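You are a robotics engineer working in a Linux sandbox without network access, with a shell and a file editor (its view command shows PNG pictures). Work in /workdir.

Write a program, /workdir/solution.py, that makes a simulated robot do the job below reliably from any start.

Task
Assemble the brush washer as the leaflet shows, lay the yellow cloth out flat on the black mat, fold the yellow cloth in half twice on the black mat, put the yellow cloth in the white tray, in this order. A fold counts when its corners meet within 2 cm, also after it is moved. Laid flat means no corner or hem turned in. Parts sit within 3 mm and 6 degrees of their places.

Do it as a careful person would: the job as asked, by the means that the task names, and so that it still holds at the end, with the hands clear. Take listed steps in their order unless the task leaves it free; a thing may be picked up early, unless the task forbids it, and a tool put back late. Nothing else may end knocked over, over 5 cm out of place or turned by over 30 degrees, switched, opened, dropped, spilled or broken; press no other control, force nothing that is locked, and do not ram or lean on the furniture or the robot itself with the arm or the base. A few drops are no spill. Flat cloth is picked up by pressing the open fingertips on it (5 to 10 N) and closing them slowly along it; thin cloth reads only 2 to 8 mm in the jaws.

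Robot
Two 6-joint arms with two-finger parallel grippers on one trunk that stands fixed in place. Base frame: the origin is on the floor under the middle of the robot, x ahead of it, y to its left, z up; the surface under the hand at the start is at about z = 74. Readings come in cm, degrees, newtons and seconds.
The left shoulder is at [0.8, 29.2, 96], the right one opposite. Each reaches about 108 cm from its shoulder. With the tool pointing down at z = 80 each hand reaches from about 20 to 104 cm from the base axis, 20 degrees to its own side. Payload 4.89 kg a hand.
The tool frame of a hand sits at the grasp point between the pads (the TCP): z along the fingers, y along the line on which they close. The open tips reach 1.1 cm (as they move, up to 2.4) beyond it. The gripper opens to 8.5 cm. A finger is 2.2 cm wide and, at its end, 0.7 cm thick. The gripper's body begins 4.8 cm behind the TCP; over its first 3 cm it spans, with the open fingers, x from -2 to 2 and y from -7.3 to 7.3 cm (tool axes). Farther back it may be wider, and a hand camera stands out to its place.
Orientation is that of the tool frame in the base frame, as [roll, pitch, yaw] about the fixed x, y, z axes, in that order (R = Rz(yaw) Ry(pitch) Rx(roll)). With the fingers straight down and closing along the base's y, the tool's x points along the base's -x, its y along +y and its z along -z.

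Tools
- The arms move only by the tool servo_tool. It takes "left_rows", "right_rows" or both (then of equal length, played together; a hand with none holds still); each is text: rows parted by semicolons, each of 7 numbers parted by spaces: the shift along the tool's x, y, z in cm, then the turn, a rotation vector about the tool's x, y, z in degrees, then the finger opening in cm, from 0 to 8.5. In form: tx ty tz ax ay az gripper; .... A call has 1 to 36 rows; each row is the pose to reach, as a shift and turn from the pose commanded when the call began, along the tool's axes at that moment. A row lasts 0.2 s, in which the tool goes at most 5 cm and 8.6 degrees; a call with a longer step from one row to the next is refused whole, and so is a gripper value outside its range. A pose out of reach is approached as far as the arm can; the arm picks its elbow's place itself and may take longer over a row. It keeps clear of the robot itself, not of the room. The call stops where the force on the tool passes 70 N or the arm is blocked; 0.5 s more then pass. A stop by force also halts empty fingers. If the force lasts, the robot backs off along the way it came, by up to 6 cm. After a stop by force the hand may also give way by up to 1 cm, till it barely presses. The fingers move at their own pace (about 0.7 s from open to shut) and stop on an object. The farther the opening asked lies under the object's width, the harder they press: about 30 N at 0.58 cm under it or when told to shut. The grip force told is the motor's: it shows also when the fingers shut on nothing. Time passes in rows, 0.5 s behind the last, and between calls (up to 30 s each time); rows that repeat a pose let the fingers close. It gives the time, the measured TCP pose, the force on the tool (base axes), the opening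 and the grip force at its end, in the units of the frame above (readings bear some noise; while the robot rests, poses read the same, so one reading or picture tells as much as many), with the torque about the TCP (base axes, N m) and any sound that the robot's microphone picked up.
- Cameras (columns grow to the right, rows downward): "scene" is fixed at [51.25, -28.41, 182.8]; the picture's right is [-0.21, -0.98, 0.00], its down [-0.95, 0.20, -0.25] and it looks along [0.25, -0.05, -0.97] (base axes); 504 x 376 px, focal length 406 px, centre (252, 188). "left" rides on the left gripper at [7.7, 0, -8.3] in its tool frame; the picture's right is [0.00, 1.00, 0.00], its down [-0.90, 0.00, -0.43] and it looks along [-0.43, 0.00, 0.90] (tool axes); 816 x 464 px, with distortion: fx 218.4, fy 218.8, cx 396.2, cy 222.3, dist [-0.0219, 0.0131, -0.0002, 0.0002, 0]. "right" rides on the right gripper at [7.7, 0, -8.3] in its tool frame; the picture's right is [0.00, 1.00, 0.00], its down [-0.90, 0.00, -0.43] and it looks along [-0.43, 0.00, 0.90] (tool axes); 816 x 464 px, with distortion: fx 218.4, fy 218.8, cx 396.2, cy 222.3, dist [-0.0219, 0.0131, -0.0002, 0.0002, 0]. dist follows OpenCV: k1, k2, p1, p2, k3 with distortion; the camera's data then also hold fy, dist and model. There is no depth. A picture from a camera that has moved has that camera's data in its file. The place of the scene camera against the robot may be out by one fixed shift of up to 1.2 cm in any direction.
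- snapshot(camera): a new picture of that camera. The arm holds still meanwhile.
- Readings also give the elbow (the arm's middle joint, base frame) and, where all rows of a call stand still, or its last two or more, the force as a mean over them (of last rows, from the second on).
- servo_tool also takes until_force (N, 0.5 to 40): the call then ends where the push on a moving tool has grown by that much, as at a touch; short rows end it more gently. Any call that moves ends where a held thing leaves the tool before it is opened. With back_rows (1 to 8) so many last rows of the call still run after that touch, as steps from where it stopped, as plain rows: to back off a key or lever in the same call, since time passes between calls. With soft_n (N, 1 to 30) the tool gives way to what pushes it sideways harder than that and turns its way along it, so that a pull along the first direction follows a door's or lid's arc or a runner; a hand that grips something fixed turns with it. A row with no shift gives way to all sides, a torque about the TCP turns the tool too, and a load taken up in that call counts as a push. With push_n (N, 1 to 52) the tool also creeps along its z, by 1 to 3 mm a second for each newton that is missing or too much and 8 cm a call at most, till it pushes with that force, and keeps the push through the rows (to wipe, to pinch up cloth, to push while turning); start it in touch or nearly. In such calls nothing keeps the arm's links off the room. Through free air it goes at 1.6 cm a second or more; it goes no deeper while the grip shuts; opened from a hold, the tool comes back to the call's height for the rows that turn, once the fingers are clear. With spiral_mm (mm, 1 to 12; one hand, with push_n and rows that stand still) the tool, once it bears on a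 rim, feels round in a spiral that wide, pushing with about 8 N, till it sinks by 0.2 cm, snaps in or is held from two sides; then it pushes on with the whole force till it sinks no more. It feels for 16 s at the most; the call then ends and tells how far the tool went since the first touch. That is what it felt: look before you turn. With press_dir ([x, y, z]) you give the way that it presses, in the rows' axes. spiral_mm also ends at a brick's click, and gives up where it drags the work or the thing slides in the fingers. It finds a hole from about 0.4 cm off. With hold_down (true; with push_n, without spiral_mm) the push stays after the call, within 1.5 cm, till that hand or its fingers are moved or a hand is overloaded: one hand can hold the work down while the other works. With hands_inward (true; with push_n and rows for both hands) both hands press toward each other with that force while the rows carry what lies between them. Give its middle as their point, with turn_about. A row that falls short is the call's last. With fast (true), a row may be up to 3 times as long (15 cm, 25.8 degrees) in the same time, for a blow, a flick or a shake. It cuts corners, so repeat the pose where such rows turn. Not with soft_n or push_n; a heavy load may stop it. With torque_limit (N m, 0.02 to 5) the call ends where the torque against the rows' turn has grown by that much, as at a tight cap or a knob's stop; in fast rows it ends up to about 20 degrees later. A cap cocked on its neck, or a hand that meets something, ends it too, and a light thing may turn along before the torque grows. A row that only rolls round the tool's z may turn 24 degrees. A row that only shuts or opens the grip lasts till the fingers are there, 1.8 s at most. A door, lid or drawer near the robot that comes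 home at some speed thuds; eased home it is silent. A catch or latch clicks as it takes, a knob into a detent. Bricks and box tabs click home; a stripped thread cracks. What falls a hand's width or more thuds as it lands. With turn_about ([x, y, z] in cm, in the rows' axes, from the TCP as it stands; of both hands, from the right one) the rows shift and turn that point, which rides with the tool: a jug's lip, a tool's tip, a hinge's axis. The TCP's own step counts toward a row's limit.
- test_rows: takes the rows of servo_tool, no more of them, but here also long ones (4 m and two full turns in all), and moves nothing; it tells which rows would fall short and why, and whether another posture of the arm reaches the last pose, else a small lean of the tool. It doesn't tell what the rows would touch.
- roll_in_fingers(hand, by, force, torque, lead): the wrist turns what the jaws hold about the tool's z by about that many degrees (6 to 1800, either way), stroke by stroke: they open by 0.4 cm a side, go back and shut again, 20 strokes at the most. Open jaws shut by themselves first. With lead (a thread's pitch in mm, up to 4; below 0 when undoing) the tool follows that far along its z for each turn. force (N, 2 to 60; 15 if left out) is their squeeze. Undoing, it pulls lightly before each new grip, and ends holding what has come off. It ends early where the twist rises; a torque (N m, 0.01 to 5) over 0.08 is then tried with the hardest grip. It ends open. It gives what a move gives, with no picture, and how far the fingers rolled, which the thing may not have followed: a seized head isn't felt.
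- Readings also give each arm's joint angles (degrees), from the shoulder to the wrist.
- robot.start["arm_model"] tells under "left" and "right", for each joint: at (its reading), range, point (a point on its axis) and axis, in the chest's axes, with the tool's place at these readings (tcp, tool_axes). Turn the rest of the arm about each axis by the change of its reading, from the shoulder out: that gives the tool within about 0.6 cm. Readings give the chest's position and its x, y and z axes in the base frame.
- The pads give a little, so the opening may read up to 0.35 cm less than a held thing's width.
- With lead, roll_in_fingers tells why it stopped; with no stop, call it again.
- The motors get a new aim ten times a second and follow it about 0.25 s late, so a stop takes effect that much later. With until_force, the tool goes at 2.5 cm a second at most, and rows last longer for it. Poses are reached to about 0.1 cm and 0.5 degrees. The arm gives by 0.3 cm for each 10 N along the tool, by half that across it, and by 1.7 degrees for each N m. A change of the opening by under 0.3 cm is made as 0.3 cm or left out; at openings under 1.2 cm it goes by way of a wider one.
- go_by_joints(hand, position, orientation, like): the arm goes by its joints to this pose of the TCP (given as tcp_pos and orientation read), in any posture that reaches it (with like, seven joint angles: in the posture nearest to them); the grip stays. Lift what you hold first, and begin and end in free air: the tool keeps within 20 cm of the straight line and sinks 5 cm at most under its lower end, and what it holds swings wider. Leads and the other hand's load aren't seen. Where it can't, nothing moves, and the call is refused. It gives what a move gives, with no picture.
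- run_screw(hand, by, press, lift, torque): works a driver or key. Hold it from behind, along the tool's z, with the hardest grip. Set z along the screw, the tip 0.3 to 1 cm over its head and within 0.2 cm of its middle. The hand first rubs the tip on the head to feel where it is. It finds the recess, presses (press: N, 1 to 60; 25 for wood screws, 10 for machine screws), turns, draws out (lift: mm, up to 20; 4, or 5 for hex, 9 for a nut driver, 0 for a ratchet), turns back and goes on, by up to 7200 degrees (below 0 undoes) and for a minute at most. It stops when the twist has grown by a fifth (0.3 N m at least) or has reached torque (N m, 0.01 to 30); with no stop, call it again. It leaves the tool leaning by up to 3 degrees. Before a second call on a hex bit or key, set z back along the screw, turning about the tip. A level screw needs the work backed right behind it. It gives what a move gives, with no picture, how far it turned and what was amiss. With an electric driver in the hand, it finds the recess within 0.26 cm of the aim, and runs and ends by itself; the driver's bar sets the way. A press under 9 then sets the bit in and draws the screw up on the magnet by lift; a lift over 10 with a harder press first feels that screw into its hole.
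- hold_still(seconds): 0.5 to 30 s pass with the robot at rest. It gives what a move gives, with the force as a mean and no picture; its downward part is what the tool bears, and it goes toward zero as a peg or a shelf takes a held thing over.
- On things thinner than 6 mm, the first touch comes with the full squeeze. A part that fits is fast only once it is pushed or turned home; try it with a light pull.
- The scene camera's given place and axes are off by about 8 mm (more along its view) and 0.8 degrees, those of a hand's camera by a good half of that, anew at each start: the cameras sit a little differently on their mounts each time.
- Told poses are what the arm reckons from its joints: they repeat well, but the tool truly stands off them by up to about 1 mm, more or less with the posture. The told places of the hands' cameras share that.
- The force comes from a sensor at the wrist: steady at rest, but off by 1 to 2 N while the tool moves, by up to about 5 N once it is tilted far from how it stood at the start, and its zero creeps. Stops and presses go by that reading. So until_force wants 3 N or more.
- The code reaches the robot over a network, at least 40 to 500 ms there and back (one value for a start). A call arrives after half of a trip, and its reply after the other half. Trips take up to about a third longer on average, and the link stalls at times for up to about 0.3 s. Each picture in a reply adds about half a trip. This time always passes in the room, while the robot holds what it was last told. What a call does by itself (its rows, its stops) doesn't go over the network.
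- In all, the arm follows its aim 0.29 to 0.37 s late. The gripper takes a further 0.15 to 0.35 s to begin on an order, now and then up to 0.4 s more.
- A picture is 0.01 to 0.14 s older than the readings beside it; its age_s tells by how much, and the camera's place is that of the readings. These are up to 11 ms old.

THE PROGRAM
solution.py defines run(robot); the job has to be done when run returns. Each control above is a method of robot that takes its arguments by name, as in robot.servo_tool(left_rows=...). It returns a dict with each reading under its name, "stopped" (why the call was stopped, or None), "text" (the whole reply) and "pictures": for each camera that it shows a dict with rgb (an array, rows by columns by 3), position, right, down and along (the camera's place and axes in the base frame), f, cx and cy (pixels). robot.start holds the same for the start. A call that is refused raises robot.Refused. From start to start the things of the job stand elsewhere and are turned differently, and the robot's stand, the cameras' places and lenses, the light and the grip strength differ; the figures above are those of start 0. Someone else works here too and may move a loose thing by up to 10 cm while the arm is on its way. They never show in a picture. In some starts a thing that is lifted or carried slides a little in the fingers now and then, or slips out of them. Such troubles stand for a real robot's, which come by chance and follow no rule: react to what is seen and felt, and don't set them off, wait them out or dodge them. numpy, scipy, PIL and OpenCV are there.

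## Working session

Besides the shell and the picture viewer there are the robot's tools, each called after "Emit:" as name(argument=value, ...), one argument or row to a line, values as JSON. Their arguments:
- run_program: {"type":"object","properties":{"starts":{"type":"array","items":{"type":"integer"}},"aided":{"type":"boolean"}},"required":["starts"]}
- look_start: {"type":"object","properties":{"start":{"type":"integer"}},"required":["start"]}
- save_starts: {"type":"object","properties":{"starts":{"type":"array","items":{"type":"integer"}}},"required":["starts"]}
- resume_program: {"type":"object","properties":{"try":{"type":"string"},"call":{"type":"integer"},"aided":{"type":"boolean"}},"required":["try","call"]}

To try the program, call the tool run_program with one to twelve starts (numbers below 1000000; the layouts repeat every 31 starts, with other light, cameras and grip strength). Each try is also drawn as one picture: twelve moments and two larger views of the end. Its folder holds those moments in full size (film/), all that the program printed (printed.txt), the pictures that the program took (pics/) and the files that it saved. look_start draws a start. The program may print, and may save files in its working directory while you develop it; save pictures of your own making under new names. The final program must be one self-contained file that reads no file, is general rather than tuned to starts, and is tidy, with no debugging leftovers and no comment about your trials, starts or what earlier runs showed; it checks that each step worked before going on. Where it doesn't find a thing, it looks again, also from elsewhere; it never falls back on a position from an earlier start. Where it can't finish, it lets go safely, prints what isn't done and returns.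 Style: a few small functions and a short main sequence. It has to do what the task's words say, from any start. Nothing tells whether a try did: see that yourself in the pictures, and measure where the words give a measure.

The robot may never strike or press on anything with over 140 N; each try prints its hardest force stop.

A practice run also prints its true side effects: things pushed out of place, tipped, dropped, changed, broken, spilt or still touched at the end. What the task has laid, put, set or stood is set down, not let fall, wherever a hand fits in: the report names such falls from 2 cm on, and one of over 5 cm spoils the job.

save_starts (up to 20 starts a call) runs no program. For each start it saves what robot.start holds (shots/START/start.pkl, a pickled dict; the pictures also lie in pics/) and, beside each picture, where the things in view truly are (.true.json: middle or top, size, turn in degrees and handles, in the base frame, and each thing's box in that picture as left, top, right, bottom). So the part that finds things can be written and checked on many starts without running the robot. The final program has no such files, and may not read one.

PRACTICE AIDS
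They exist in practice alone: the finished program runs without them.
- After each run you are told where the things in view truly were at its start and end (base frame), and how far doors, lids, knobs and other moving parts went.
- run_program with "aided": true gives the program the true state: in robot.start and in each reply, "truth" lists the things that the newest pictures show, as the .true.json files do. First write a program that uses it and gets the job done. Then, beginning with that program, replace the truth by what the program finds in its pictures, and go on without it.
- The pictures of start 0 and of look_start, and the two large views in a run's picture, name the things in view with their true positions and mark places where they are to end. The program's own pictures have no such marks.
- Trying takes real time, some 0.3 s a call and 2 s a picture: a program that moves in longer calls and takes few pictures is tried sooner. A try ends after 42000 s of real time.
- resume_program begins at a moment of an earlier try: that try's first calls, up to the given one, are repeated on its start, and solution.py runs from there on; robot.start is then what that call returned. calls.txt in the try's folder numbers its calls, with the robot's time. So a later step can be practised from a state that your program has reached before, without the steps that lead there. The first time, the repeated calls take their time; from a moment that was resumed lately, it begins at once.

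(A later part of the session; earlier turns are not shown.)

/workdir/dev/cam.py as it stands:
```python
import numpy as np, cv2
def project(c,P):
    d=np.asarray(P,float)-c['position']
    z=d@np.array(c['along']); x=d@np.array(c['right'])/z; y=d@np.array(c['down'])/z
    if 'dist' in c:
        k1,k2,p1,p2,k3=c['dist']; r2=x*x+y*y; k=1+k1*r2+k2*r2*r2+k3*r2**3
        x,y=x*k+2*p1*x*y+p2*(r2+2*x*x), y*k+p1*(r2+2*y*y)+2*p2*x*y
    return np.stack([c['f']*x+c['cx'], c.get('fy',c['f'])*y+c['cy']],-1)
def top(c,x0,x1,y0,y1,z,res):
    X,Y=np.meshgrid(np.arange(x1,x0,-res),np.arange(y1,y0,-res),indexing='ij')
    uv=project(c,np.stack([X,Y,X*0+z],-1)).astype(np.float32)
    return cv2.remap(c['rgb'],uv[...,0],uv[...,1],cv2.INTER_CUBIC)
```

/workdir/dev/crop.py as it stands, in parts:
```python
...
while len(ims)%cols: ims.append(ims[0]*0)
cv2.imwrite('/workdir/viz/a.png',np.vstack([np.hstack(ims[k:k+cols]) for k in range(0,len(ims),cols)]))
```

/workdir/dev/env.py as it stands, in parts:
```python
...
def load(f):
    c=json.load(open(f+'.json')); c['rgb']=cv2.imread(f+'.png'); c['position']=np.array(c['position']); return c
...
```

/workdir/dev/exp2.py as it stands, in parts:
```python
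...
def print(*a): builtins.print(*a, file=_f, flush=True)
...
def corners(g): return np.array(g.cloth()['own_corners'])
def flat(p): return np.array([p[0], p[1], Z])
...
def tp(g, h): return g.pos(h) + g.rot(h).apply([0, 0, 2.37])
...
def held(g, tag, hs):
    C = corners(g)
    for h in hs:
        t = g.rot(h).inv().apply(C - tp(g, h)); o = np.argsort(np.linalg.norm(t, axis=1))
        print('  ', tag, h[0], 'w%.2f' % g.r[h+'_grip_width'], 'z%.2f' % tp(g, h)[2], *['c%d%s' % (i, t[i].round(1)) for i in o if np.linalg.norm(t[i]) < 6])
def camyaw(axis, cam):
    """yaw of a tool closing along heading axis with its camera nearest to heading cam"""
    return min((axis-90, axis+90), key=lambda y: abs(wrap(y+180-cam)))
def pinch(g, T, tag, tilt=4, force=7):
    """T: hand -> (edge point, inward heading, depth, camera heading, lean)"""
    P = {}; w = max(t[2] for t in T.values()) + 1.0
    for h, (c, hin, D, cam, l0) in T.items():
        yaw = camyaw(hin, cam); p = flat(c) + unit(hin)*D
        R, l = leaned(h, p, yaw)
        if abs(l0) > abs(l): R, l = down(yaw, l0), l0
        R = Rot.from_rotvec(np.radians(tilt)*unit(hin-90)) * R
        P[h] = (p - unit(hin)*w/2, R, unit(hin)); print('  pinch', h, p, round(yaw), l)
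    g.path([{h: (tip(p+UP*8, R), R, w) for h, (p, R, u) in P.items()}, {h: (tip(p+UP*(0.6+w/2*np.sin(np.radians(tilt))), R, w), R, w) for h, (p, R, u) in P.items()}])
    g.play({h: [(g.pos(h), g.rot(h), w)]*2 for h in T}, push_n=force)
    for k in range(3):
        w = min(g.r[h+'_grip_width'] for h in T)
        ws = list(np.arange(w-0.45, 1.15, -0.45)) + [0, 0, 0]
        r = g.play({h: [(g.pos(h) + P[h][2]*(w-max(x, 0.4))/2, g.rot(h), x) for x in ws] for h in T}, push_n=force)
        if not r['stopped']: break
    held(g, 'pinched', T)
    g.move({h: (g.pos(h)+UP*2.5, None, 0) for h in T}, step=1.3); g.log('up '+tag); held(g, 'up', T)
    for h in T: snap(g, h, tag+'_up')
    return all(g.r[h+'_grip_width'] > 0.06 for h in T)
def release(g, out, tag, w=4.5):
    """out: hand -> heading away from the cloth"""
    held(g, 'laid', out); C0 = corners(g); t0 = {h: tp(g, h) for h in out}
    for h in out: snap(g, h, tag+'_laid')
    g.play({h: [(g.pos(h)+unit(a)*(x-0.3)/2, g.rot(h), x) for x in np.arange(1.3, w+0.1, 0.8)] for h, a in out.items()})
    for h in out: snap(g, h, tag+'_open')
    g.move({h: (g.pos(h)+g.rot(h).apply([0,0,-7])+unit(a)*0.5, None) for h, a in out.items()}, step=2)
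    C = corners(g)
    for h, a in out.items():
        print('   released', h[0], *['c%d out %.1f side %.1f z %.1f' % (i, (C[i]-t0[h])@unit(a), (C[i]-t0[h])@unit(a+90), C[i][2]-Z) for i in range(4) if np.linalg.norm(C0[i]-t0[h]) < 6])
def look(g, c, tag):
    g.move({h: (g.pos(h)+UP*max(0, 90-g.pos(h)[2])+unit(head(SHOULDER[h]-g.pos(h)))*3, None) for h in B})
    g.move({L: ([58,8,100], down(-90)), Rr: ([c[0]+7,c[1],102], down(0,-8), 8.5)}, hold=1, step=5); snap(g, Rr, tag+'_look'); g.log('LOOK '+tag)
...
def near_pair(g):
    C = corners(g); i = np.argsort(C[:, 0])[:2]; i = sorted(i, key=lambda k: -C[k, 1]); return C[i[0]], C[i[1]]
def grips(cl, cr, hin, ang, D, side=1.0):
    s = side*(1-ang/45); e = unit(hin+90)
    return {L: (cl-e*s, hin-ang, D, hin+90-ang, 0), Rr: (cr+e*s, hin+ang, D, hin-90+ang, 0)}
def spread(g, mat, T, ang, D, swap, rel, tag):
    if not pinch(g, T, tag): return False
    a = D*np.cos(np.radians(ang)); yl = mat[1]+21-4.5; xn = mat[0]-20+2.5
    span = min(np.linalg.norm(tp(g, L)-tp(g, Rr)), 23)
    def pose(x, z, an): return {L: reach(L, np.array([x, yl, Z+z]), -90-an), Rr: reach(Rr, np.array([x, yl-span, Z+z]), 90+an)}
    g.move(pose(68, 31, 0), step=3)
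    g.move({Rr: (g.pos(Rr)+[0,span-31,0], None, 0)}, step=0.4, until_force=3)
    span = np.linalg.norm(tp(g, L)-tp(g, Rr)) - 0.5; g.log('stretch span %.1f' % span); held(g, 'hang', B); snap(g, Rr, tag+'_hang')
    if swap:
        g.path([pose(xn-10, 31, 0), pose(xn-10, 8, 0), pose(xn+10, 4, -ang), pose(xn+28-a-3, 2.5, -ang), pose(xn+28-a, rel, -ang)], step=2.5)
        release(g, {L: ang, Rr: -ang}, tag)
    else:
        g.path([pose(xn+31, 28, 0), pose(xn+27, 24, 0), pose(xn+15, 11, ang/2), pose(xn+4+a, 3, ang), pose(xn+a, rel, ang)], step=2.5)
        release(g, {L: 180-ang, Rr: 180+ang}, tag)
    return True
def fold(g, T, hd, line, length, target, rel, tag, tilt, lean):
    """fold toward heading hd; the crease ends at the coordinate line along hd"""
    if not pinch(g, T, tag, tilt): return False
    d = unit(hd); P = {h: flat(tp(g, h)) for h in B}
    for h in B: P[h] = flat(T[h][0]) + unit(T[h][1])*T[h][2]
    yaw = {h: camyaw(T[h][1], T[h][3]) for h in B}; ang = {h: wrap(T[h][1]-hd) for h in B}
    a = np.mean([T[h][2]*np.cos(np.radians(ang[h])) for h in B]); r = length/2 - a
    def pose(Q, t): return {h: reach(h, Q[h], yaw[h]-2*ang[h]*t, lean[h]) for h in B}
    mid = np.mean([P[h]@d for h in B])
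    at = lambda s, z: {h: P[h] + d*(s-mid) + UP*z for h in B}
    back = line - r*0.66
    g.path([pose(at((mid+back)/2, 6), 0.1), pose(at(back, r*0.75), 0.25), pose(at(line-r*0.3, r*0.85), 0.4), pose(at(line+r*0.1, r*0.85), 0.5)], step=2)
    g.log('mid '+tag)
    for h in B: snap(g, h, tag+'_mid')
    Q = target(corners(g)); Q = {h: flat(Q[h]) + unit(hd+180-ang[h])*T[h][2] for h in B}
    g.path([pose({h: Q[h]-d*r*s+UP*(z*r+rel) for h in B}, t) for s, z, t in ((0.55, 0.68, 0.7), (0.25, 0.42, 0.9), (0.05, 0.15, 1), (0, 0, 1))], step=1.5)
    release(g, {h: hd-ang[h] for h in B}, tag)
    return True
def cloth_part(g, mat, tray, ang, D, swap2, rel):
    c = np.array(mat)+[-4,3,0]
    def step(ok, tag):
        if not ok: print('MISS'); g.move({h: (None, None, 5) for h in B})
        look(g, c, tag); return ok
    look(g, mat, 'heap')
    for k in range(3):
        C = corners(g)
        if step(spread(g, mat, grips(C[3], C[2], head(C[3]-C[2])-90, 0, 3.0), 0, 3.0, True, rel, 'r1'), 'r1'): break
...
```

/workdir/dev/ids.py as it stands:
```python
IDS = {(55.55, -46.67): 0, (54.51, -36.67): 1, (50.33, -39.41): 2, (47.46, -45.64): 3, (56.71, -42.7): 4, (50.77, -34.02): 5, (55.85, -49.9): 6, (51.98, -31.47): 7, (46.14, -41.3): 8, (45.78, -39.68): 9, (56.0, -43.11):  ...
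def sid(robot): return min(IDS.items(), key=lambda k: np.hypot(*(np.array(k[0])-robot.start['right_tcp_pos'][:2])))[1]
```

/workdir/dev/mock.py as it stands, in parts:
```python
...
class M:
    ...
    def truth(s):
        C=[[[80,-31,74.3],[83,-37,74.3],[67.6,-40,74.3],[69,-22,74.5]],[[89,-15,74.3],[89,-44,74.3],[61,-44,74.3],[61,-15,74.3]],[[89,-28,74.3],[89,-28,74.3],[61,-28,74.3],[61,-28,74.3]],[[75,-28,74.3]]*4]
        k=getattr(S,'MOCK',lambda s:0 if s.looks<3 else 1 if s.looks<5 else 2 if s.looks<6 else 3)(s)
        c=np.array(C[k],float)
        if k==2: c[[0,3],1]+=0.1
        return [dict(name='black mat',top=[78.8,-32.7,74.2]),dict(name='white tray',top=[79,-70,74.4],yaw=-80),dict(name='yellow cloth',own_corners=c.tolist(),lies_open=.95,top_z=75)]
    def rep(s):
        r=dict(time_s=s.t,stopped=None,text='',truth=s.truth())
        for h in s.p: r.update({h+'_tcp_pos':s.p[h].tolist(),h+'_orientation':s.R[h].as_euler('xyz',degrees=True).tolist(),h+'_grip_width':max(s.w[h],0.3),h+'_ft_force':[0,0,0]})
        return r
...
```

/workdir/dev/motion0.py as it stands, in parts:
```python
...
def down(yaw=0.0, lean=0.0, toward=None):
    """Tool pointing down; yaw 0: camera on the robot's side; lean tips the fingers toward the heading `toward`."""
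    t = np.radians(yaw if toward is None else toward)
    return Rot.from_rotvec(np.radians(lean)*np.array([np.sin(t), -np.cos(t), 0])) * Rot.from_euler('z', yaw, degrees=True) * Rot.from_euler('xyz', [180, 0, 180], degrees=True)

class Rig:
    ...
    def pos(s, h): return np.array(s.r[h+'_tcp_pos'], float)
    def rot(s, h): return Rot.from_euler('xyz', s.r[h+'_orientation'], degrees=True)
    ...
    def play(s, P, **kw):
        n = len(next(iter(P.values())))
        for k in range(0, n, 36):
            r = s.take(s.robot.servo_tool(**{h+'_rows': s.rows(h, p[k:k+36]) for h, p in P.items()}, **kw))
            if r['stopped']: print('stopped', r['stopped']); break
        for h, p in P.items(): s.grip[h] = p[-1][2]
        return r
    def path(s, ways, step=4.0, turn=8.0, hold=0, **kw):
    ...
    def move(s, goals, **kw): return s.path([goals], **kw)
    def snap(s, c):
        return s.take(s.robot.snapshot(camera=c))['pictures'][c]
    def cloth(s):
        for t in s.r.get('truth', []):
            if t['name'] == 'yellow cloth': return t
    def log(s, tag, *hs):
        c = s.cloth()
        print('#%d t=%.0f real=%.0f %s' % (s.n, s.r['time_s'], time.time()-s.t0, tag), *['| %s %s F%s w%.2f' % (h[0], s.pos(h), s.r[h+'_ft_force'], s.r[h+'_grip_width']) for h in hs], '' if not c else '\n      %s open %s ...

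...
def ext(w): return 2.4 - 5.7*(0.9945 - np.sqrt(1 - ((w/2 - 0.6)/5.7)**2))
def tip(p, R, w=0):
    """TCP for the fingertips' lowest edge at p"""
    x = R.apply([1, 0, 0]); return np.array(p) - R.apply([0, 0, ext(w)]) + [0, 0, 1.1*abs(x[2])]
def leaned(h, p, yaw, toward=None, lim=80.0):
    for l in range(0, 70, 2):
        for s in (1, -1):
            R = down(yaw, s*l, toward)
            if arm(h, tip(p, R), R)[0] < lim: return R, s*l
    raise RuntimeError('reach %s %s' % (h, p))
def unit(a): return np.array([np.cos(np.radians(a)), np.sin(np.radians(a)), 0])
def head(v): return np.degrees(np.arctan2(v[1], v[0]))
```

```bash
cd /workdir && cat > dev/sheet.py <<'E'
import sys,glob,os,pickle,re; sys.path.insert(0,'dev')
from cam import *
# sheet.py regex cols rundirs... ; looks are rectified, others cropped at the fingertips
pat=sys.argv[1]; cols=int(sys.argv[2]); rows=[]; S=int(os.environ.get('S',256)); allim=[]
for d in sys.argv[3:]:
    ims=[]
    for f in sorted(glob.glob(d+'/[0-9]*.jpg'),key=lambda f:int(os.path.basename(f).split('_')[0])):
        n=os.path.basename(f)[:-4]
        if not re.search(pat,n): continue
        c=pickle.load(open(f[:-3]+'pkl','rb')); c['rgb']=cv2.imread(f)
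        if 'look' in n:
            y=c['position'][1]; y=-33 if y>-50 else y-5; hw=22; x=77
            if re.search(r'^\d+_(f2|tray|fix)',n) and os.environ.get('ZOOM'): hw=13; x=69 if y==-33 else c['position'][0]+6; y=-24 if y==-33 else y
            im=cv2.resize(top(c,x-hw,x+hw,y-hw,y+hw,74.3,hw/256),(S,S),interpolation=cv2.INTER_AREA)
        else:
            r=int(os.environ.get('R',100)); im=cv2.resize(cv2.rotate(c['rgb'][max(0,195-r):195+r,396-r:396+r],cv2.ROTATE_180),(S,S),interpolation=cv2.INTER_CUBIC)
        cv2.putText(im,d.split('start')[1]+':'+n,(3,14),0,0.45,(0,255,0),1); ims.append(im)
    if os.environ.get('FLOW'): allim+=ims; continue
    while len(ims)%cols: ims.append(np.zeros((S,S,3),np.uint8))
    allim+=ims
while len(allim)%cols: allim.append(np.zeros((S,S,3),np.uint8))
cv2.imwrite(os.environ.get('O','viz/a.png'),np.vstack([np.hstack(allim[k:k+cols]) for k in range(0,len(allim),cols)]))
E
FLOW=1 S=220 python3 dev/sheet.py 'r[12]_look|f._look' 7 runs/007_start{9,11,13,17,21}; O=viz/b.png S=220 python3 dev/sheet.py '(r2|f1|f2)_(up|laid|open|mid|hang)' 7 runs/007_start9
```

```text
(no output)
```

View /workdir/viz/a.png

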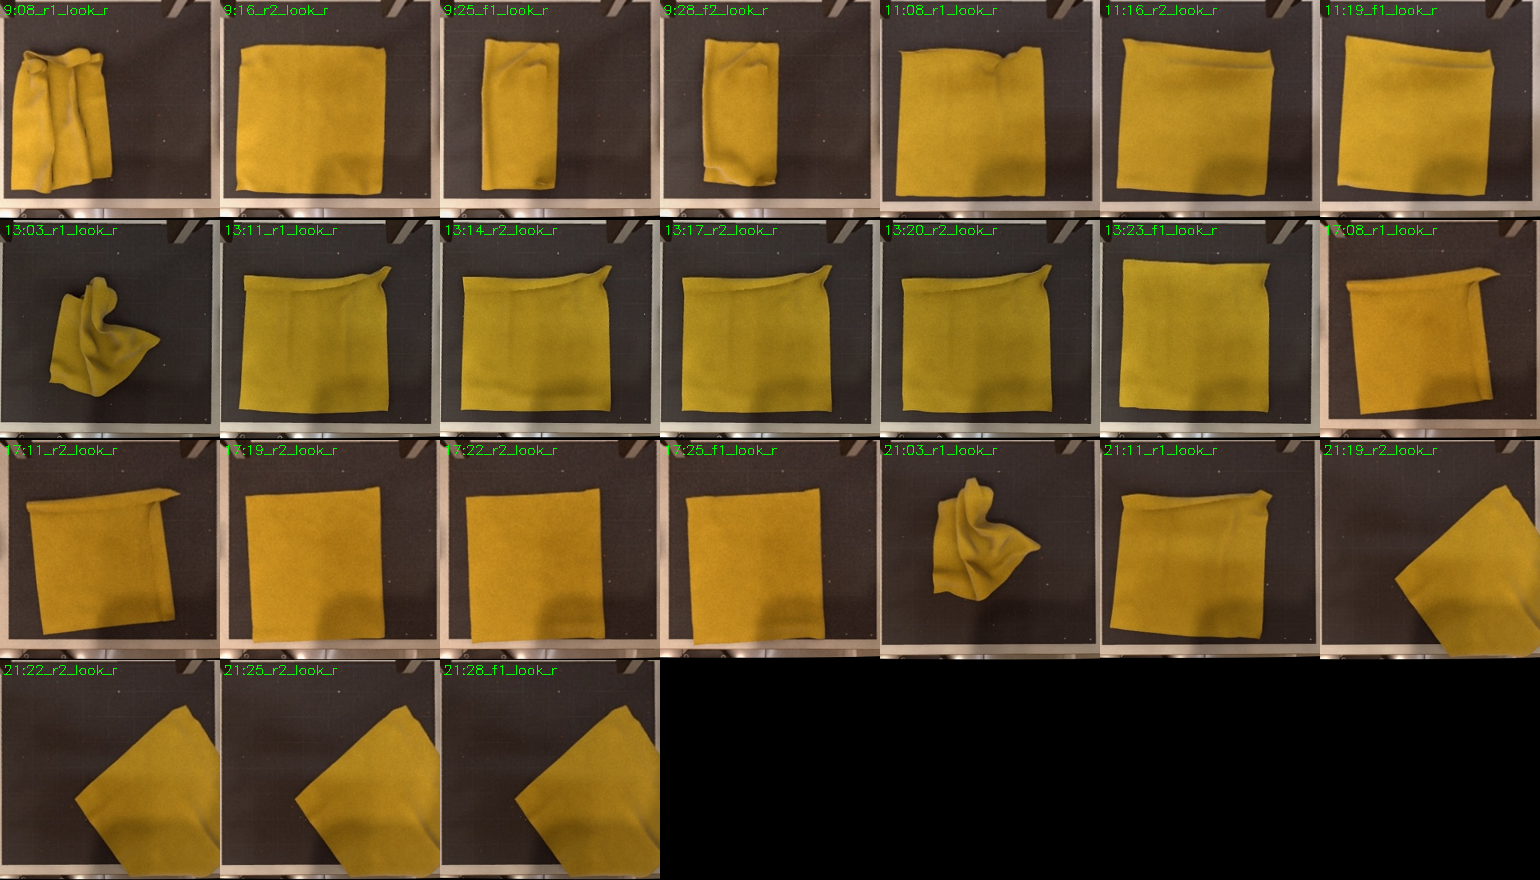

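View /workdir/viz/b.png

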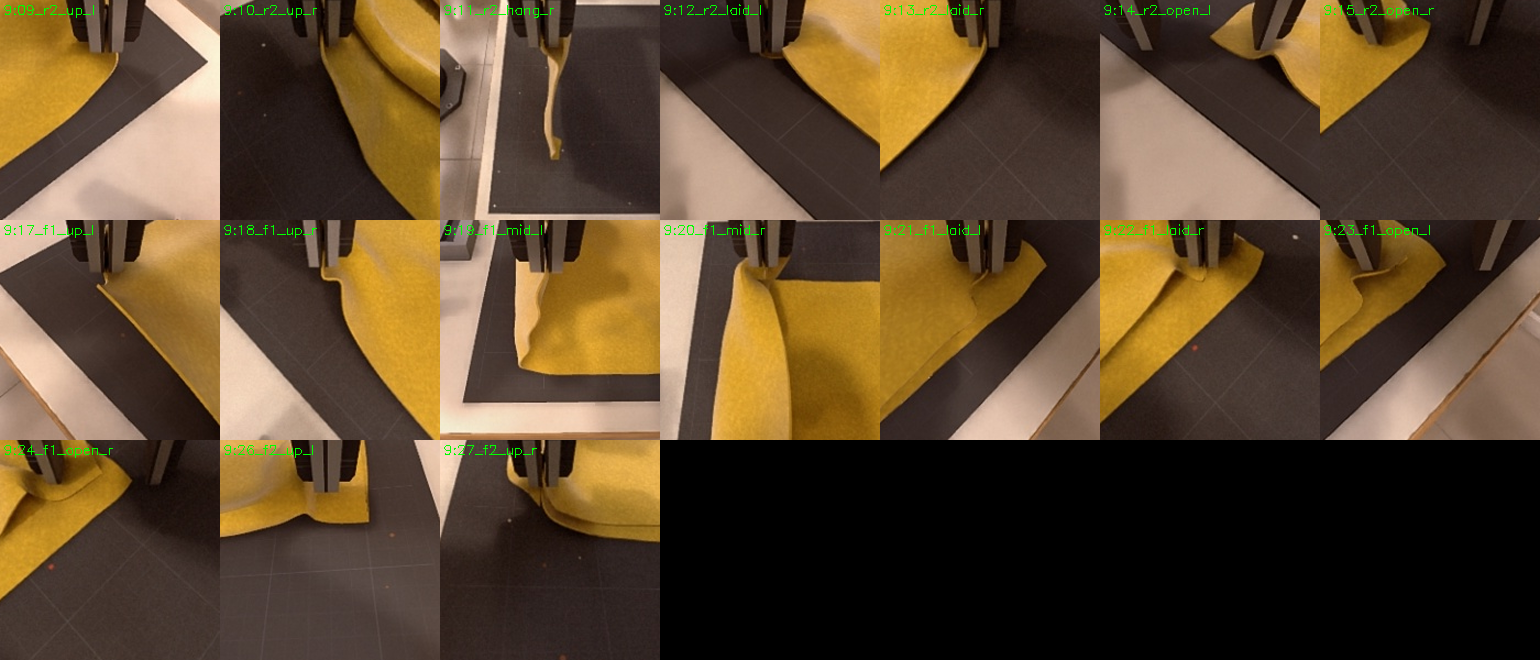

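```bash
cd /workdir
python3 - <<'E'
s=open('dev/exp2.py').read()
a=s.index('def pinch('); b=s.index('def release(')
s=s[:a]+'''def pinch1(g, T, tag, tilt, stay, margin=0.9, force=7):
    """T: hand -> (edge point, inward heading, depth, camera heading, lean)"""
    P = {}; w = max(t[2] for t in T.values()) + margin
    for h, (c, hin, D, cam, l0) in T.items():
        yaw = camyaw(hin, cam); p = flat(c) + unit(hin)*D
        R, l = leaned(h, p - unit(hin)*w/2*(1-stay), yaw)
        if abs(l0) > abs(l): R, l = down(yaw, l0), l0
        R = Rot.from_rotvec(np.radians(tilt)*unit(hin-90)) * R
        P[h] = (p - unit(hin)*w/2, R, unit(hin)*stay); print('  pinch', h, p, round(yaw), l)
    g.path([{h: (tip(p, R)-R.apply([0, 0, 7]), R, w) for h, (p, R, u) in P.items()}, {h: (tip(p+UP*(0.7+w/2*np.sin(np.radians(tilt))*2), R, w), R, w) for h, (p, R, u) in P.items()}])
    g.play({h: [(g.pos(h), g.rot(h), w)]*2 for h in T}, push_n=force)
    print('   touch', *['%s z%.2f M%.2f' % (h[0], (g.pos(h)+g.rot(h).apply([0, 0, ext(w)]))[2], np.array(g.r[h+'_moment'])@unit(T[h][1]+90)) for h in T])
    for k in range(3):
        w = min(g.r[h+'_grip_width'] for h in T)
        ws = list(np.arange(w-0.45, 1.15, -0.45)) + [0, 0, 0]
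        r = g.play({h: [(g.pos(h) + P[h][2]*(w-max(x, 0.4))/2, g.rot(h), x) for x in ws] for h in T}, push_n=force)
        if not r['stopped']: break
    for k in range(3):
        if not g.move({h: (g.pos(h)+g.rot(h).apply([0, 0, tp(g, h)[2]-Z-3.0]), None, 0) for h in T}, step=1.5)['stopped']: break
    g.log('up '+tag); held(g, 'up', T)
    for h in T: snap(g, h, tag+'_up')
def pinch(g, plan, tag, tilt, stay=1, margin=0.9):
    T = plan(); todo = list(T)
    for k in range(3):
        pinch1(g, {h: T[h] for h in todo}, tag, tilt, stay, margin)
        todo = [h for h in T if g.r[h+'_grip_width'] < 0.09]
        if not todo: return T
        print('MISS', todo); g.move({h: (None, None, 4) for h in todo}); N = plan(); T.update({h: N[h] for h in todo}); tilt = max(0, tilt-2)
def slide(g, h, p, d, cam, force):
    R, l = leaned(h, flat(p), cam-180)
    g.path([{h: (tip(flat(p)+UP*7, R), R, 0)}, {h: (tip(flat(p)+UP*0.9, R), R, 0)}]); g.play({h: [(g.pos(h), g.rot(h), 0)]*2}, push_n=force)
    g.move({h: (g.pos(h)+[d[0], d[1], 0], None)}, step=0.4, push_n=force); g.move({h: (g.pos(h)+UP*7, None)}, step=2)
'''+s[b:]
s=s.replace('''def spread(g, mat, T, ang, D, swap, rel, tag):
    if not pinch(g, T, tag): return False
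    a = D*np.cos(np.radians(ang)); yl = mat[1]+21-4.5; xn = mat[0]-20+2.5''','''def spread(g, mat, plan, ang, tilt, stay, rel, tag, swap=True):
    if not pinch(g, plan, tag, tilt, stay): return False
    a = 1.8; yl = mat[1]+21-4; xn = mat[0]-20+1.5''')
s=s.replace('''def fold(g, T, hd, line, length, target, rel, tag, tilt, lean):''','''def fold(g, plan, hd, line, length, target, rel, tag, tilt, lean, stay=1, margin=0.9):''')
s=s.replace('''    if not pinch(g, T, tag, tilt): return False
    d = unit(hd); P = {h: flat(tp(g, h)) for h in B}
    for h in B: P[h] = flat(T[h][0]) + unit(T[h][1])*T[h][2]
''','''    T = pinch(g, plan, tag, tilt, stay, margin)
    if not T: return False
    d = unit(hd); P = {h: flat(tp(g, h)) for h in B}
''')
s=s.replace("unit(hd+180-ang[h])*T[h][2] for h in B}","unit(hd+180-ang[h])*T[h][2]*0.85 for h in B}")
a=s.index('def cloth_part(')
s=s[:a]+'''def cloth_part(g, mat, tray, k):
    D = [2.4, 3.2][k % 2]; tilt = [0, 2][k//2 % 2]; stay1 = k//2 % 2; rel = [0.2, 0.9, 1.6][k//4]; on = k % 3 == 0; ang = 45
    print('VARIANT D', D, 'tilt', tilt, 'stay1', stay1, 'rel', rel, 'both on', on)
    c = np.array(mat)+[-4,3,0]
    def step(ok, tag):
        if not ok: print('GAVE UP'); g.move({h: (None, None, 5) for h in B})
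        look(g, c, tag); return ok
    look(g, mat, 'heap')
    def heap():
        C = corners(g); return grips(C[3], C[2], head(C[3]-C[2])-90, 0, 3.3 if not stay1 else 2.8, 1.1)
    if not step(spread(g, mat, heap, 0, 0, stay1, rel, 'r1'), 'r1'): return
    def pair():
        cl, cr = near_pair(g); return grips(cl, cr, head(cl-cr)-90, ang, D)
    for n in range(2):
        step(spread(g, mat, pair, ang, tilt, 1, rel, 'r2'), 'r2')
        if g.cloth()['lies_open'] >= 0.95: break
    if g.cloth()['lies_open'] < 0.9: return
    C = corners(g); o = np.argsort(C[:, 1]); rn, rf = sorted(o[:2], key=lambda i: C[i, 0]); ln, lf = sorted(o[2:], key=lambda i: C[i, 0])
    hd = head(C[rn]+C[rf]-C[ln]-C[lf]); n = np.linalg.norm(C[rn]+C[rf]-C[ln]-C[lf])/2
    plan = lambda: {L: (corners(g)[ln], hd+ang, D, 180, 12), Rr: (corners(g)[lf], hd-ang, D, 180, 0)}
    if not step(fold(g, plan, hd, (C[ln]+C[lf])/2 @ unit(hd) + 1, n, lambda C: {L: C[rn], Rr: C[rf]}, rel+0.2, 'f1', tilt, {L: 12, Rr: 0}), 'f1'): return
    C = corners(g); print('FOLD1 err', C[ln]-C[rn], C[lf]-C[rf])
    if max(np.linalg.norm(C[ln]-C[rn]), np.linalg.norm(C[lf]-C[rf])) > 4.5: return
    for a, b, s in ((ln, rn, 1), (lf, rf, -1)):
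        C = corners(g); d = C[b]-C[a]
        if np.linalg.norm(d[:2]) > 0.6:
            slide(g, Rr, C[a]+unit(hd+180-45*s)*3, d, 180, [1.5, 4][k % 2]); N = corners(g); print('SLIDE', [1.5, 4][k % 2], 'asked', d, 'top', N[a]-C[a], 'under', N[b]-C[b])
    look(g, c, 'f1s'); C = corners(g)
    hd = head(C[rf]+C[lf]-C[rn]-C[ln]); m = np.linalg.norm(C[rf]+C[lf]-C[rn]-C[ln])/2; e = unit(hd+90)
    inner = lambda C, i, j, sg: unit(hd)*sg*max(sg*C[i]@unit(hd), sg*C[j]@unit(hd)) + e*max(C[i]@e, C[j]@e)
    p = inner(C, rn, ln, 1) + e*1.0; wid = (C[rn]+C[ln])/2@e + n/2 - 2.0 - p@e; D2 = 4.0 if on else D
    def plan():
        p = inner(corners(g), rn, ln, 1) + e*1.0; return {L: (p+e*wid, hd, D2, 90, 8), Rr: (p, hd, D2, -90, 8)}
    def target(C):
        q = inner(C, rf, lf, -1) + e*1.0; return {L: q+e*wid, Rr: q}
    if not step(fold(g, plan, hd, p@unit(hd)+1, m, target, rel+0.6, 'f2', 0 if on else [2, 3.5][k//2 % 2], {L: 8, Rr: 8}, 1, -0.6 if on else 0.9), 'f2'): return
    C = corners(g); print('FOLD2 spread %.1f' % np.linalg.norm(C[:, None]-C, axis=2).max(), (C-C.mean(0)).round(1).tolist())
    hin = hd+135; u = unit(hin)
    def plan():
        C = corners(g); p = C.mean(0); return {Rr: (p + u*((C@u).max()-p@u)*0.5, hin, 6 if on else 4.0, 225, 0)}
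    if not pinch(g, plan, 'tray', 0 if on else 7, 1, -1.3 if on else 1.3): return
    ty = (tray['yaw']+45) % 90 - 45; t = flat(tray['top'])+UP*0.2; u = unit(ty+135); R = down(camyaw(ty+135, 225))
    at = lambda s, z: {Rr: (tip(t-u*s+UP*z, R), R, 0)}
    g.path([{Rr: (g.pos(Rr)+unit(hin)*8+UP*18, None, 0)}, at(-10, 22)], step=3, hold=2); g.log('over tray'); snap(g, Rr, 'tray_over')
    g.path([at(-10, 17), at(-5, 11), at(2, 4), at(6, rel+0.6)], step=1.5)
    release(g, {Rr: ty-45}, 'tray'); look(g, t+[-6,6,0], 'tray')
    C = corners(g); print('FINAL spread %.1f' % np.linalg.norm(C[:, None]-C, axis=2).max(), (C-C.mean(0)).round(1).tolist())

def run(robot):
    g = Rig(robot); g.k = 0; k = STARTS.index(sid(robot)); tr = {t['name']+('T' if 'top' in t else ''): t for t in g.r['truth']}
    mat = tr['black matT']['top']
    g.move({L: ([58,15,104], down(-60), 8.5), Rr: ([mat[0], mat[1]-15, 104], down(0))}, step=5); g.snap(Rr)
    tr.update({t['name']+('T' if 'top' in t else ''): t for t in g.r['truth']})
    try: cloth_part(g, mat, tr['white trayT'], k)
    except Exception:
        import traceback; print('CRASH', traceback.format_exc()[-300:])
STARTS=[2,4,13,21,9,17,27,3,18,5,23,11]
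'''
open('dev/exp3.py','w').write(s)
m=open('dev/mock.py').read().replace("h+'_ft_force':[0,0,0]","h+'_ft_force':[0,0,0],h+'_moment':[0,0,0]").replace("2 if s.looks<6","2 if s.looks<7").replace("if k==2: c[[0,3],1]+=0.1","if k==2: c[[0,3],1]+=1")
open('dev/mock.py','w').write(m)
E
cat dev/motion0.py dev/ids.py dev/exp3.py > solution.py; for k in 2 4 21; do echo == $k; python3 dev/mock.py $k 2>&1 | tail -8; grep -A5 CRASH /tmp/mock/log.txt; tail -1 /tmp/mock/log.txt; done
```

```text
== 2
!! left {'stretch'} [ 87.2 -14.6  77.5] t 130
!! left {'stretch'} [ 86.1 -13.5  84.2] t 132
time 163.60000000000002
FINAL spread 0.0 [[0.0, 0.0, 0.0], [0.0, 0.0, 0.0], [0.0, 0.0, 0.0], [0.0, 0.0, 0.0]]
== 4
!! left {'stretch'} [ 87.8 -14.6  77.5] t 132
time 165.59999999999997
FINAL spread 0.0 [[0.0, 0.0, 0.0], [0.0, 0.0, 0.0], [0.0, 0.0, 0.0], [0.0, 0.0, 0.0]]
== 21
!! left {'stretch'} [ 87.2 -14.6  77.5] t 131
!! left {'stretch'} [ 86.1 -13.5  84.2] t 133
time 164.20000000000002
FINAL spread 0.0 [[0.0, 0.0, 0.0], [0.0, 0.0, 0.0], [0.0, 0.0, 0.0], [0.0, 0.0, 0.0]]
```

Emit:
run_program(
  starts=[2,4,13,21,9,17,27,3,18,5,23,11],
  aided=true,
)

```text
start 2: the program ran to its end; ended at 54 s after 30 calls; force stops 0; side effects: none; picture: runs/008_start2/film.png
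truly, at the start (base frame, cm): brush washer base middle [77.4, -1.0, 75.1], turned 80.0 degrees; rinsing tank middle [97.3, 5.1, 76.2], turned -111.0 degrees; scrubbing plate middle [90.2, -3.6, 76.9], turned -139.0 degrees; notched brush rest middle [63.1, 2.0, 76.0], turned 159.0 degrees; yellow cloth middle [76.8, -36.0, 76.1], its own corners [[78.8, -34.5, 74.3], [85.7, -38.9, 74.3], [68.5, -42.4, 74.3], [68.2, -25.2, 74.4]], 28% lying open; black mat top [78.8, -32.7, 74.2], turned -90.0 degrees; white tray top [81.1, -69.1, 74.4], turned -96.0 degrees
truly, at the end (base frame, cm): brush washer base middle [77.4, -1.0, 75.1], turned 80.0 degrees; rinsing tank middle [97.3, 5.1, 76.2], turned -111.0 degrees; scrubbing plate middle [90.2, -3.6, 76.9], turned -139.0 degrees; notched brush rest middle [63.1, 2.0, 76.0], turned 159.0 degrees; yellow cloth middle [76.6, -36.0, 76.0], its own corners [[78.8, -34.5, 74.3], [86.1, -38.9, 74.5], [69.4, -41.9, 74.3], [71.0, -24.3, 74.4]], 29% lying open; black mat top [78.8, -32.7, 74.2], turned -90.0 degrees; white tray top [81.1, -69.1, 74.4], turned -96.0 degrees; brush washer leaflet middle [113.3, -17.4, 87.3], turned -87.0 degrees

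start 4: the program ran to its end; ended at 150 s after 81 calls; force stops 0; side effects: none; picture: runs/008_start4/film.png
truly, at the start (base frame, cm): brush washer base middle [95.9, -5.4, 75.1], turned 36.0 degrees; rinsing tank middle [74.0, -1.4, 76.2], turned 67.0 degrees; scrubbing plate middle [89.9, 7.4, 76.9], turned -108.0 degrees; notched brush rest middle [61.6, 4.5, 76.0], turned 134.0 degrees; yellow cloth middle [77.4, -35.5, 75.9], its own corners [[77.7, -32.4, 74.3], [82.9, -37.8, 74.3], [68.5, -41.6, 74.3], [68.2, -24.4, 74.4]], 31% lying open; black mat top [78.8, -32.7, 74.2], turned -90.0 degrees; white tray top [81.1, -68.4, 74.4], turned -83.0 degrees; sepia wash bottle cap middle [76.2, 82.3, 82.2], turned -89.0 degrees; grey paint bottle cap middle [74.1, 85.5, 84.5], turned -84.0 degrees; sepia wash bottle middle [76.2, 82.3, 79.4], turned -89.0 degrees; thin dark resin sliver middle [65.3, 86.7, 76.1], turned -60.0 degrees; grey paint bottle middle [74.1, 85.5, 80.5], turned -84.0 degrees; green paintbrush middle [58.5, 89.8, 76.3], turned -62.0 degrees; black paint bottle cap middle [71.5, 91.9, 82.3], turned 94.0 degrees; black paint bottle middle [71.5, 91.9, 79.4], turned 94.0 degrees; yellow flat paintbrush middle [76.7, 87.1, 76.5], turned 156.0 degrees
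truly, at the end (base frame, cm): brush washer base middle [95.9, -5.4, 75.1], turned 36.0 degrees; rinsing tank middle [74.0, -1.4, 76.2], turned 67.0 degrees; scrubbing plate middle [89.9, 7.4, 76.9], turned -108.0 degrees; notched brush rest middle [61.6, 4.5, 76.0], turned 134.0 degrees; yellow cloth middle [77.0, -23.2, 74.9], its own corners [[65.4, -20.1, 76.9], [63.4, -31.8, 76.3], [90.5, -31.4, 75.7], [88.9, -21.0, 75.7]], 57% lying open; black mat top [78.8, -32.7, 74.2], turned -90.0 degrees; white tray top [81.1, -68.4, 74.4], turned -83.0 degrees; brush washer leaflet middle [114.6, -11.4, 87.3], turned -88.0 degrees

start 13: the program ran to its end; ended at 182 s after 113 calls; force stops 0; side effects: none; picture: runs/008_start13/film.png
truly, at the start (base frame, cm): brush washer base middle [71.6, 2.9, 75.1], turned 167.0 degrees; rinsing tank middle [95.8, 2.1, 76.2], turned -77.0 degrees; scrubbing plate middle [79.7, -6.2, 76.9], turned -69.0 degrees; notched brush rest middle [83.2, 1.7, 76.0], turned -48.0 degrees; yellow cloth middle [77.7, -30.5, 75.8], its own corners [[77.1, -28.9, 74.3], [84.1, -30.0, 74.3], [72.6, -41.5, 74.3], [65.3, -22.8, 74.3]], 33% lying open; black mat top [78.8, -32.7, 74.2], turned -90.0 degrees; white tray top [73.1, -67.8, 74.4], turned -82.0 degrees; white tray middle [73.1, -67.8, 75.0], turned -82.0 degrees
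truly, at the end (base frame, cm): brush washer base middle [71.6, 2.9, 75.1], turned 167.0 degrees; rinsing tank middle [95.8, 2.1, 76.2], turned -77.0 degrees; scrubbing plate middle [79.7, -6.2, 76.9], turned -69.0 degrees; notched brush rest middle [83.2, 1.7, 76.0], turned -48.0 degrees; yellow cloth middle [73.8, -67.5, 75.4], its own corners [[81.0, -72.3, 74.5], [67.3, -76.1, 74.5], [78.6, -75.0, 75.8], [82.5, -72.2, 76.4]], 25% lying open; black mat top [78.8, -32.7, 74.2], turned -90.0 degrees; white tray top [73.1, -67.8, 74.4], turned -82.0 degrees; white tray middle [73.1, -67.8, 75.0], turned -82.0 degrees

start 21: the program ran to its end; ended at 207 s after 113 calls; force stops 0; side effects: none; picture: runs/008_start21/film.png
truly, at the start (base frame, cm): brush washer base middle [81.4, -2.9, 75.1], turned -48.0 degrees; rinsing tank middle [76.4, 10.6, 76.2], turned -136.0 degrees; scrubbing plate middle [96.4, 3.6, 76.9], turned 142.0 degrees; notched brush rest middle [67.8, 6.1, 76.0], turned 63.0 degrees; yellow cloth middle [80.6, -29.9, 75.9], its own corners [[80.0, -26.3, 74.3], [86.4, -29.6, 74.3], [75.0, -39.9, 74.3], [67.1, -23.5, 74.3]], 33% lying open; black mat top [78.8, -32.7, 74.2], turned -90.0 degrees; white tray top [79.6, -68.9, 74.4], turned -76.0 degrees; white tray middle [79.6, -68.9, 75.0], turned -76.0 degrees
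truly, at the end (base frame, cm): brush washer base middle [81.4, -2.9, 75.1], turned -48.0 degrees; rinsing tank middle [76.4, 10.6, 76.2], turned -136.0 degrees; scrubbing plate middle [96.4, 3.6, 76.9], turned 142.0 degrees; notched brush rest middle [67.8, 6.1, 76.0], turned 63.0 degrees; yellow cloth middle [75.4, -62.4, 75.5], its own corners [[60.3, -53.9, 74.3], [64.0, -61.5, 75.5], [80.8, -71.8, 74.7], [73.2, -62.4, 74.5]], 38% lying open; black mat top [78.8, -32.7, 74.2], turned -90.0 degrees; white tray top [79.6, -68.9, 74.4], turned -76.0 degrees; white tray middle [79.6, -68.9, 75.0], turned -76.0 degrees

start 9: the program ran to its end; ended at 172 s after 109 calls; force stops 0; side effects: none; picture: runs/008_start9/film.png
truly, at the start (base frame, cm): brush washer base middle [77.4, -3.8, 75.1], turned -89.0 degrees; rinsing tank middle [91.3, 5.7, 76.2], turned -158.0 degrees; scrubbing plate middle [72.9, 11.0, 76.9], turned 62.0 degrees; notched brush rest middle [65.9, -4.3, 76.0], turned 7.0 degrees; yellow cloth middle [75.1, -29.2, 75.9], its own corners [[77.0, -26.8, 74.3], [80.6, -33.0, 74.3], [64.6, -32.3, 74.3], [66.7, -17.4, 74.5]], 26% lying open; black mat top [78.8, -32.7, 74.2], turned -90.0 degrees; white tray top [78.7, -66.9, 74.4], turned -91.0 degrees
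truly, at the end (base frame, cm): brush washer base middle [77.4, -3.8, 75.1], turned -89.0 degrees; rinsing tank middle [91.3, 5.7, 76.2], turned -158.0 degrees; scrubbing plate middle [72.9, 11.0, 76.9], turned 62.0 degrees; notched brush rest middle [65.9, -4.3, 76.0], turned 7.0 degrees; yellow cloth middle [79.3, -70.3, 75.6], its own corners [[68.0, -69.6, 75.6], [68.1, -66.9, 75.5], [78.4, -70.8, 75.8], [74.4, -71.6, 75.3]], 26% lying open; black mat top [78.8, -32.7, 74.2], turned -90.0 degrees; white tray top [78.7, -66.9, 74.4], turned -91.0 degrees; white tray middle [78.7, -66.9, 75.0], turned -91.0 degrees

start 17: the program ran to its end; ended at 122 s after 62 calls; force stops 0; side effects: none; picture: runs/008_start17/film.png
truly, at the start (base frame, cm): brush washer base middle [77.7, -3.8, 75.1], turned -87.0 degrees; rinsing tank middle [89.8, -2.6, 76.2], turned -85.0 degrees; scrubbing plate middle [72.8, 8.2, 76.9], turned 179.0 degrees; notched brush rest middle [91.9, 11.5, 76.0], turned -137.0 degrees; yellow cloth middle [83.2, -34.5, 75.8], its own corners [[83.7, -32.1, 74.3], [88.2, -37.1, 74.3], [75.8, -43.5, 74.3], [73.1, -24.1, 74.3]], 29% lying open; black mat top [78.8, -32.7, 74.2], turned -90.0 degrees; white tray top [70.8, -70.3, 74.4], turned -83.0 degrees; white tray middle [70.8, -70.3, 75.0], turned -83.0 degrees
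truly, at the end (base frame, cm): brush washer base middle [77.7, -3.8, 75.1], turned -87.0 degrees; rinsing tank middle [89.8, -2.6, 76.2], turned -85.0 degrees; scrubbing plate middle [72.8, 8.2, 76.9], turned 179.0 degrees; notched brush rest middle [91.9, 11.5, 76.0], turned -137.0 degrees; yellow cloth middle [74.3, -27.8, 74.5], its own corners [[59.6, -14.5, 74.3], [59.2, -37.9, 75.1], [85.2, -30.3, 76.0], [87.2, -15.5, 75.8]], 82% lying open; black mat top [78.8, -32.7, 74.2], turned -90.0 degrees; white tray top [70.8, -70.3, 74.4], turned -83.0 degrees; brush washer leaflet middle [113.2, -24.2, 87.3], turned -92.0 degrees

start 27: the program ran to its end; ended at 123 s after 68 calls; force stops 0; side effects: none; picture: runs/008_start27/film.png
truly, at the start (base frame, cm): brush washer base middle [76.8, -4.4, 75.1], turned -87.0 degrees; rinsing tank middle [86.1, 11.3, 76.2], turned 82.0 degrees; scrubbing plate middle [68.0, -4.2, 76.9], turned -58.0 degrees; notched brush rest middle [87.5, -2.8, 76.0], turned -26.0 degrees; yellow cloth middle [76.8, -29.0, 75.7], its own corners [[79.0, -26.6, 74.5], [82.0, -33.7, 74.3], [65.8, -34.6, 74.5], [70.4, -15.7, 74.3]], 33% lying open; black mat top [78.8, -32.7, 74.2], turned -90.0 degrees; white tray top [82.9, -68.5, 74.4], turned -87.0 degrees
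truly, at the end (base frame, cm): brush washer base middle [76.8, -4.4, 75.1], turned -87.0 degrees; rinsing tank middle [86.1, 11.3, 76.2], turned 82.0 degrees; scrubbing plate middle [68.0, -4.2, 76.9], turned -58.0 degrees; notched brush rest middle [87.5, -2.8, 76.0], turned -26.0 degrees; yellow cloth middle [77.3, -23.3, 74.7], its own corners [[93.7, -25.8, 74.3], [90.2, -31.6, 74.3], [60.9, -31.4, 74.3], [68.3, -22.3, 74.5]], 53% lying open; black mat top [78.8, -32.7, 74.2], turned -90.0 degrees; white tray top [82.9, -68.5, 74.4], turned -87.0 degrees; brush washer leaflet middle [112.0, -10.9, 87.3], turned -92.0 degrees

start 3: the program ran to its end; ended at 175 s after 119 calls; force stops 0; side effects: none; picture: runs/008_start3/film.png
truly, at the start (base frame, cm): brush washer base middle [79.3, -4.2, 75.1], turned 172.0 degrees; rinsing tank middle [77.7, 6.8, 76.2], turned 46.0 degrees; scrubbing plate middle [96.3, -2.1, 76.9], turned -111.0 degrees; notched brush rest middle [63.7, -6.1, 76.0], turned 18.0 degrees; yellow cloth middle [75.8, -39.8, 75.8], its own corners [[77.2, -36.4, 74.3], [82.3, -41.8, 74.3], [69.0, -48.9, 74.3], [64.2, -30.6, 74.3]], 29% lying open; black mat top [78.8, -32.7, 74.2], turned -90.0 degrees; white tray top [77.0, -70.5, 74.4], turned -90.0 degrees
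truly, at the end (base frame, cm): brush washer base middle [79.3, -4.2, 75.1], turned 172.0 degrees; rinsing tank middle [77.7, 6.8, 76.2], turned 46.0 degrees; scrubbing plate middle [96.3, -2.1, 76.9], turned -111.0 degrees; notched brush rest middle [63.7, -6.1, 76.0], turned 18.0 degrees; yellow cloth middle [75.4, -67.0, 75.5], its own corners [[76.6, -66.8, 74.7], [72.2, -69.2, 74.5], [80.7, -76.1, 76.7], [84.3, -77.3, 77.2]], 32% lying open; black mat top [78.8, -32.7, 74.2], turned -90.0 degrees; white tray top [77.0, -70.5, 74.4], turned -90.0 degrees; white tray middle [77.0, -70.5, 75.0], turned -90.0 degrees

start 18: the program ran to its end; ended at 168 s after 109 calls; force stops 0; side effects: none; picture: runs/008_start18/film.png
truly, at the start (base frame, cm): brush washer base middle [86.1, 6.9, 75.1], turned -153.0 degrees; rinsing tank middle [71.7, -4.5, 76.2], turned -163.0 degrees; scrubbing plate middle [87.7, -6.8, 76.9], turned -150.0 degrees; notched brush rest middle [81.2, -3.9, 76.0], turned 16.0 degrees; yellow cloth middle [75.2, -36.1, 76.0], its own corners [[77.8, -33.7, 74.3], [81.9, -40.2, 74.3], [66.1, -41.5, 74.3], [67.8, -24.1, 74.4]], 26% lying open; black mat top [78.8, -32.7, 74.2], turned -90.0 degrees; white tray top [81.7, -67.8, 74.4], turned -87.0 degrees
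truly, at the end (base frame, cm): brush washer base middle [86.1, 6.9, 75.1], turned -153.0 degrees; rinsing tank middle [71.7, -4.5, 76.2], turned -163.0 degrees; scrubbing plate middle [85.0, -1.4, 76.9], turned -148.0 degrees; notched brush rest middle [81.2, -3.9, 76.0], turned 16.0 degrees; yellow cloth middle [73.4, -25.7, 74.7], its own corners [[86.8, -34.4, 74.6], [87.3, -32.5, 74.6], [58.9, -29.8, 75.2], [61.7, -30.4, 76.1]], 49% lying open; black mat top [78.8, -32.7, 74.2], turned -90.0 degrees; white tray top [81.7, -67.8, 74.4], turned -87.0 degrees; brush washer leaflet middle [111.9, -14.9, 87.3], turned -85.0 degrees

start 5: the program ran to its end; ended at 132 s after 66 calls; force stops 0; side effects: none; picture: runs/008_start5/film.png
truly, at the start (base frame, cm): brush washer base middle [75.8, 0.3, 75.1], turned -98.0 degrees; rinsing tank middle [90.1, -5.8, 76.2], turned 172.0 degrees; scrubbing plate middle [86.3, 2.5, 76.9], turned 32.0 degrees; notched brush rest middle [67.0, -9.0, 76.0], turned 32.0 degrees; yellow cloth middle [79.9, -30.8, 76.1], its own corners [[78.8, -29.0, 74.4], [85.9, -30.5, 74.3], [75.7, -41.0, 74.3], [66.5, -25.4, 74.3]], 32% lying open; black mat top [78.8, -32.7, 74.2], turned -90.0 degrees; white tray top [70.3, -69.5, 74.4], turned -90.0 degrees
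truly, at the end (base frame, cm): brush washer base middle [75.8, 0.3, 75.1], turned -98.0 degrees; rinsing tank middle [90.1, -5.8, 76.2], turned 172.0 degrees; scrubbing plate middle [86.3, 2.5, 76.9], turned 32.0 degrees; notched brush rest middle [67.0, -9.0, 76.0], turned 32.0 degrees; yellow cloth middle [59.8, -31.9, 70.9], its own corners [[67.3, -18.0, 74.3], [63.6, -32.5, 75.6], [50.7, -38.1, 61.7], [58.8, -22.8, 59.1]], 37% lying open; black mat top [78.8, -32.7, 74.2], turned -90.0 degrees; white tray top [70.3, -69.5, 74.4], turned -90.0 degrees; brush washer leaflet middle [113.3, -9.9, 87.3], turned -84.0 degrees

start 23: the program ran to its end; ended at 197 s after 126 calls; force stops 0; side effects: none; picture: runs/008_start23/film.png
truly, at the start (base frame, cm): brush washer base middle [77.3, -3.0, 75.1], turned 18.0 degrees; rinsing tank middle [78.6, 9.8, 76.2], turned 110.0 degrees; scrubbing plate middle [89.2, 8.3, 76.9], turned -94.0 degrees; notched brush rest middle [64.7, -6.9, 76.0], turned 98.0 degrees; yellow cloth middle [82.9, -27.7, 75.9], its own corners [[82.3, -25.3, 74.3], [88.4, -30.2, 74.3], [74.7, -35.3, 74.3], [71.7, -17.9, 74.4]], 34% lying open; black mat top [83.8, -32.7, 74.2], turned -90.0 degrees; white tray top [83.3, -69.1, 74.4], turned -75.0 degrees; white tray middle [83.3, -69.1, 75.0], turned -75.0 degrees
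truly, at the end (base frame, cm): brush washer base middle [77.3, -3.0, 75.1], turned 18.0 degrees; rinsing tank middle [78.6, 9.8, 76.2], turned 110.0 degrees; scrubbing plate middle [89.2, 8.3, 76.9], turned -94.0 degrees; notched brush rest middle [64.7, -6.9, 76.0], turned 98.0 degrees; yellow cloth middle [83.3, -67.0, 76.1], its own corners [[80.8, -56.6, 74.6], [73.4, -71.9, 75.7], [83.8, -70.4, 74.9], [80.0, -66.1, 75.5]], 30% lying open; black mat top [83.8, -32.7, 74.2], turned -90.0 degrees; white tray top [83.3, -69.1, 74.4], turned -75.0 degrees; white tray middle [83.3, -69.1, 75.0], turned -75.0 degrees

start 11: the program ran to its end; ended at 203 s after 107 calls; force stops 0; side effects: none; picture: runs/008_start11/film.png
truly, at the start (base frame, cm): brush washer base middle [71.7, 1.0, 75.1], turned -94.0 degrees; rinsing tank middle [91.3, 8.8, 76.2], turned 119.0 degrees; scrubbing plate middle [80.8, 10.0, 76.9], turned 174.0 degrees; notched brush rest middle [80.1, -5.9, 76.0], turned -148.0 degrees; yellow cloth middle [77.8, -28.5, 76.3], its own corners [[80.4, -24.8, 74.5], [82.6, -31.8, 74.3], [67.5, -32.2, 74.3], [71.9, -15.2, 74.3]], 32% lying open; black mat top [78.8, -32.7, 74.2], turned -90.0 degrees; white tray top [84.1, -69.5, 74.4], turned -81.0 degrees
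truly, at the end (base frame, cm): brush washer base middle [71.7, 1.0, 75.1], turned -94.0 degrees; rinsing tank middle [91.3, 8.8, 76.2], turned 119.0 degrees; scrubbing plate middle [80.8, 10.0, 76.9], turned 174.0 degrees; notched brush rest middle [80.1, -5.9, 76.0], turned -148.0 degrees; yellow cloth middle [85.4, -70.2, 75.6], its own corners [[73.7, -72.1, 76.2], [73.9, -70.9, 75.0], [84.6, -71.5, 74.9], [84.0, -67.6, 74.5]], 28% lying open; black mat top [78.8, -32.7, 74.2], turned -90.0 degrees; white tray top [84.1, -69.5, 74.4], turned -81.0 degrees; white tray middle [84.1, -69.5, 75.0], turned -81.0 degrees
```

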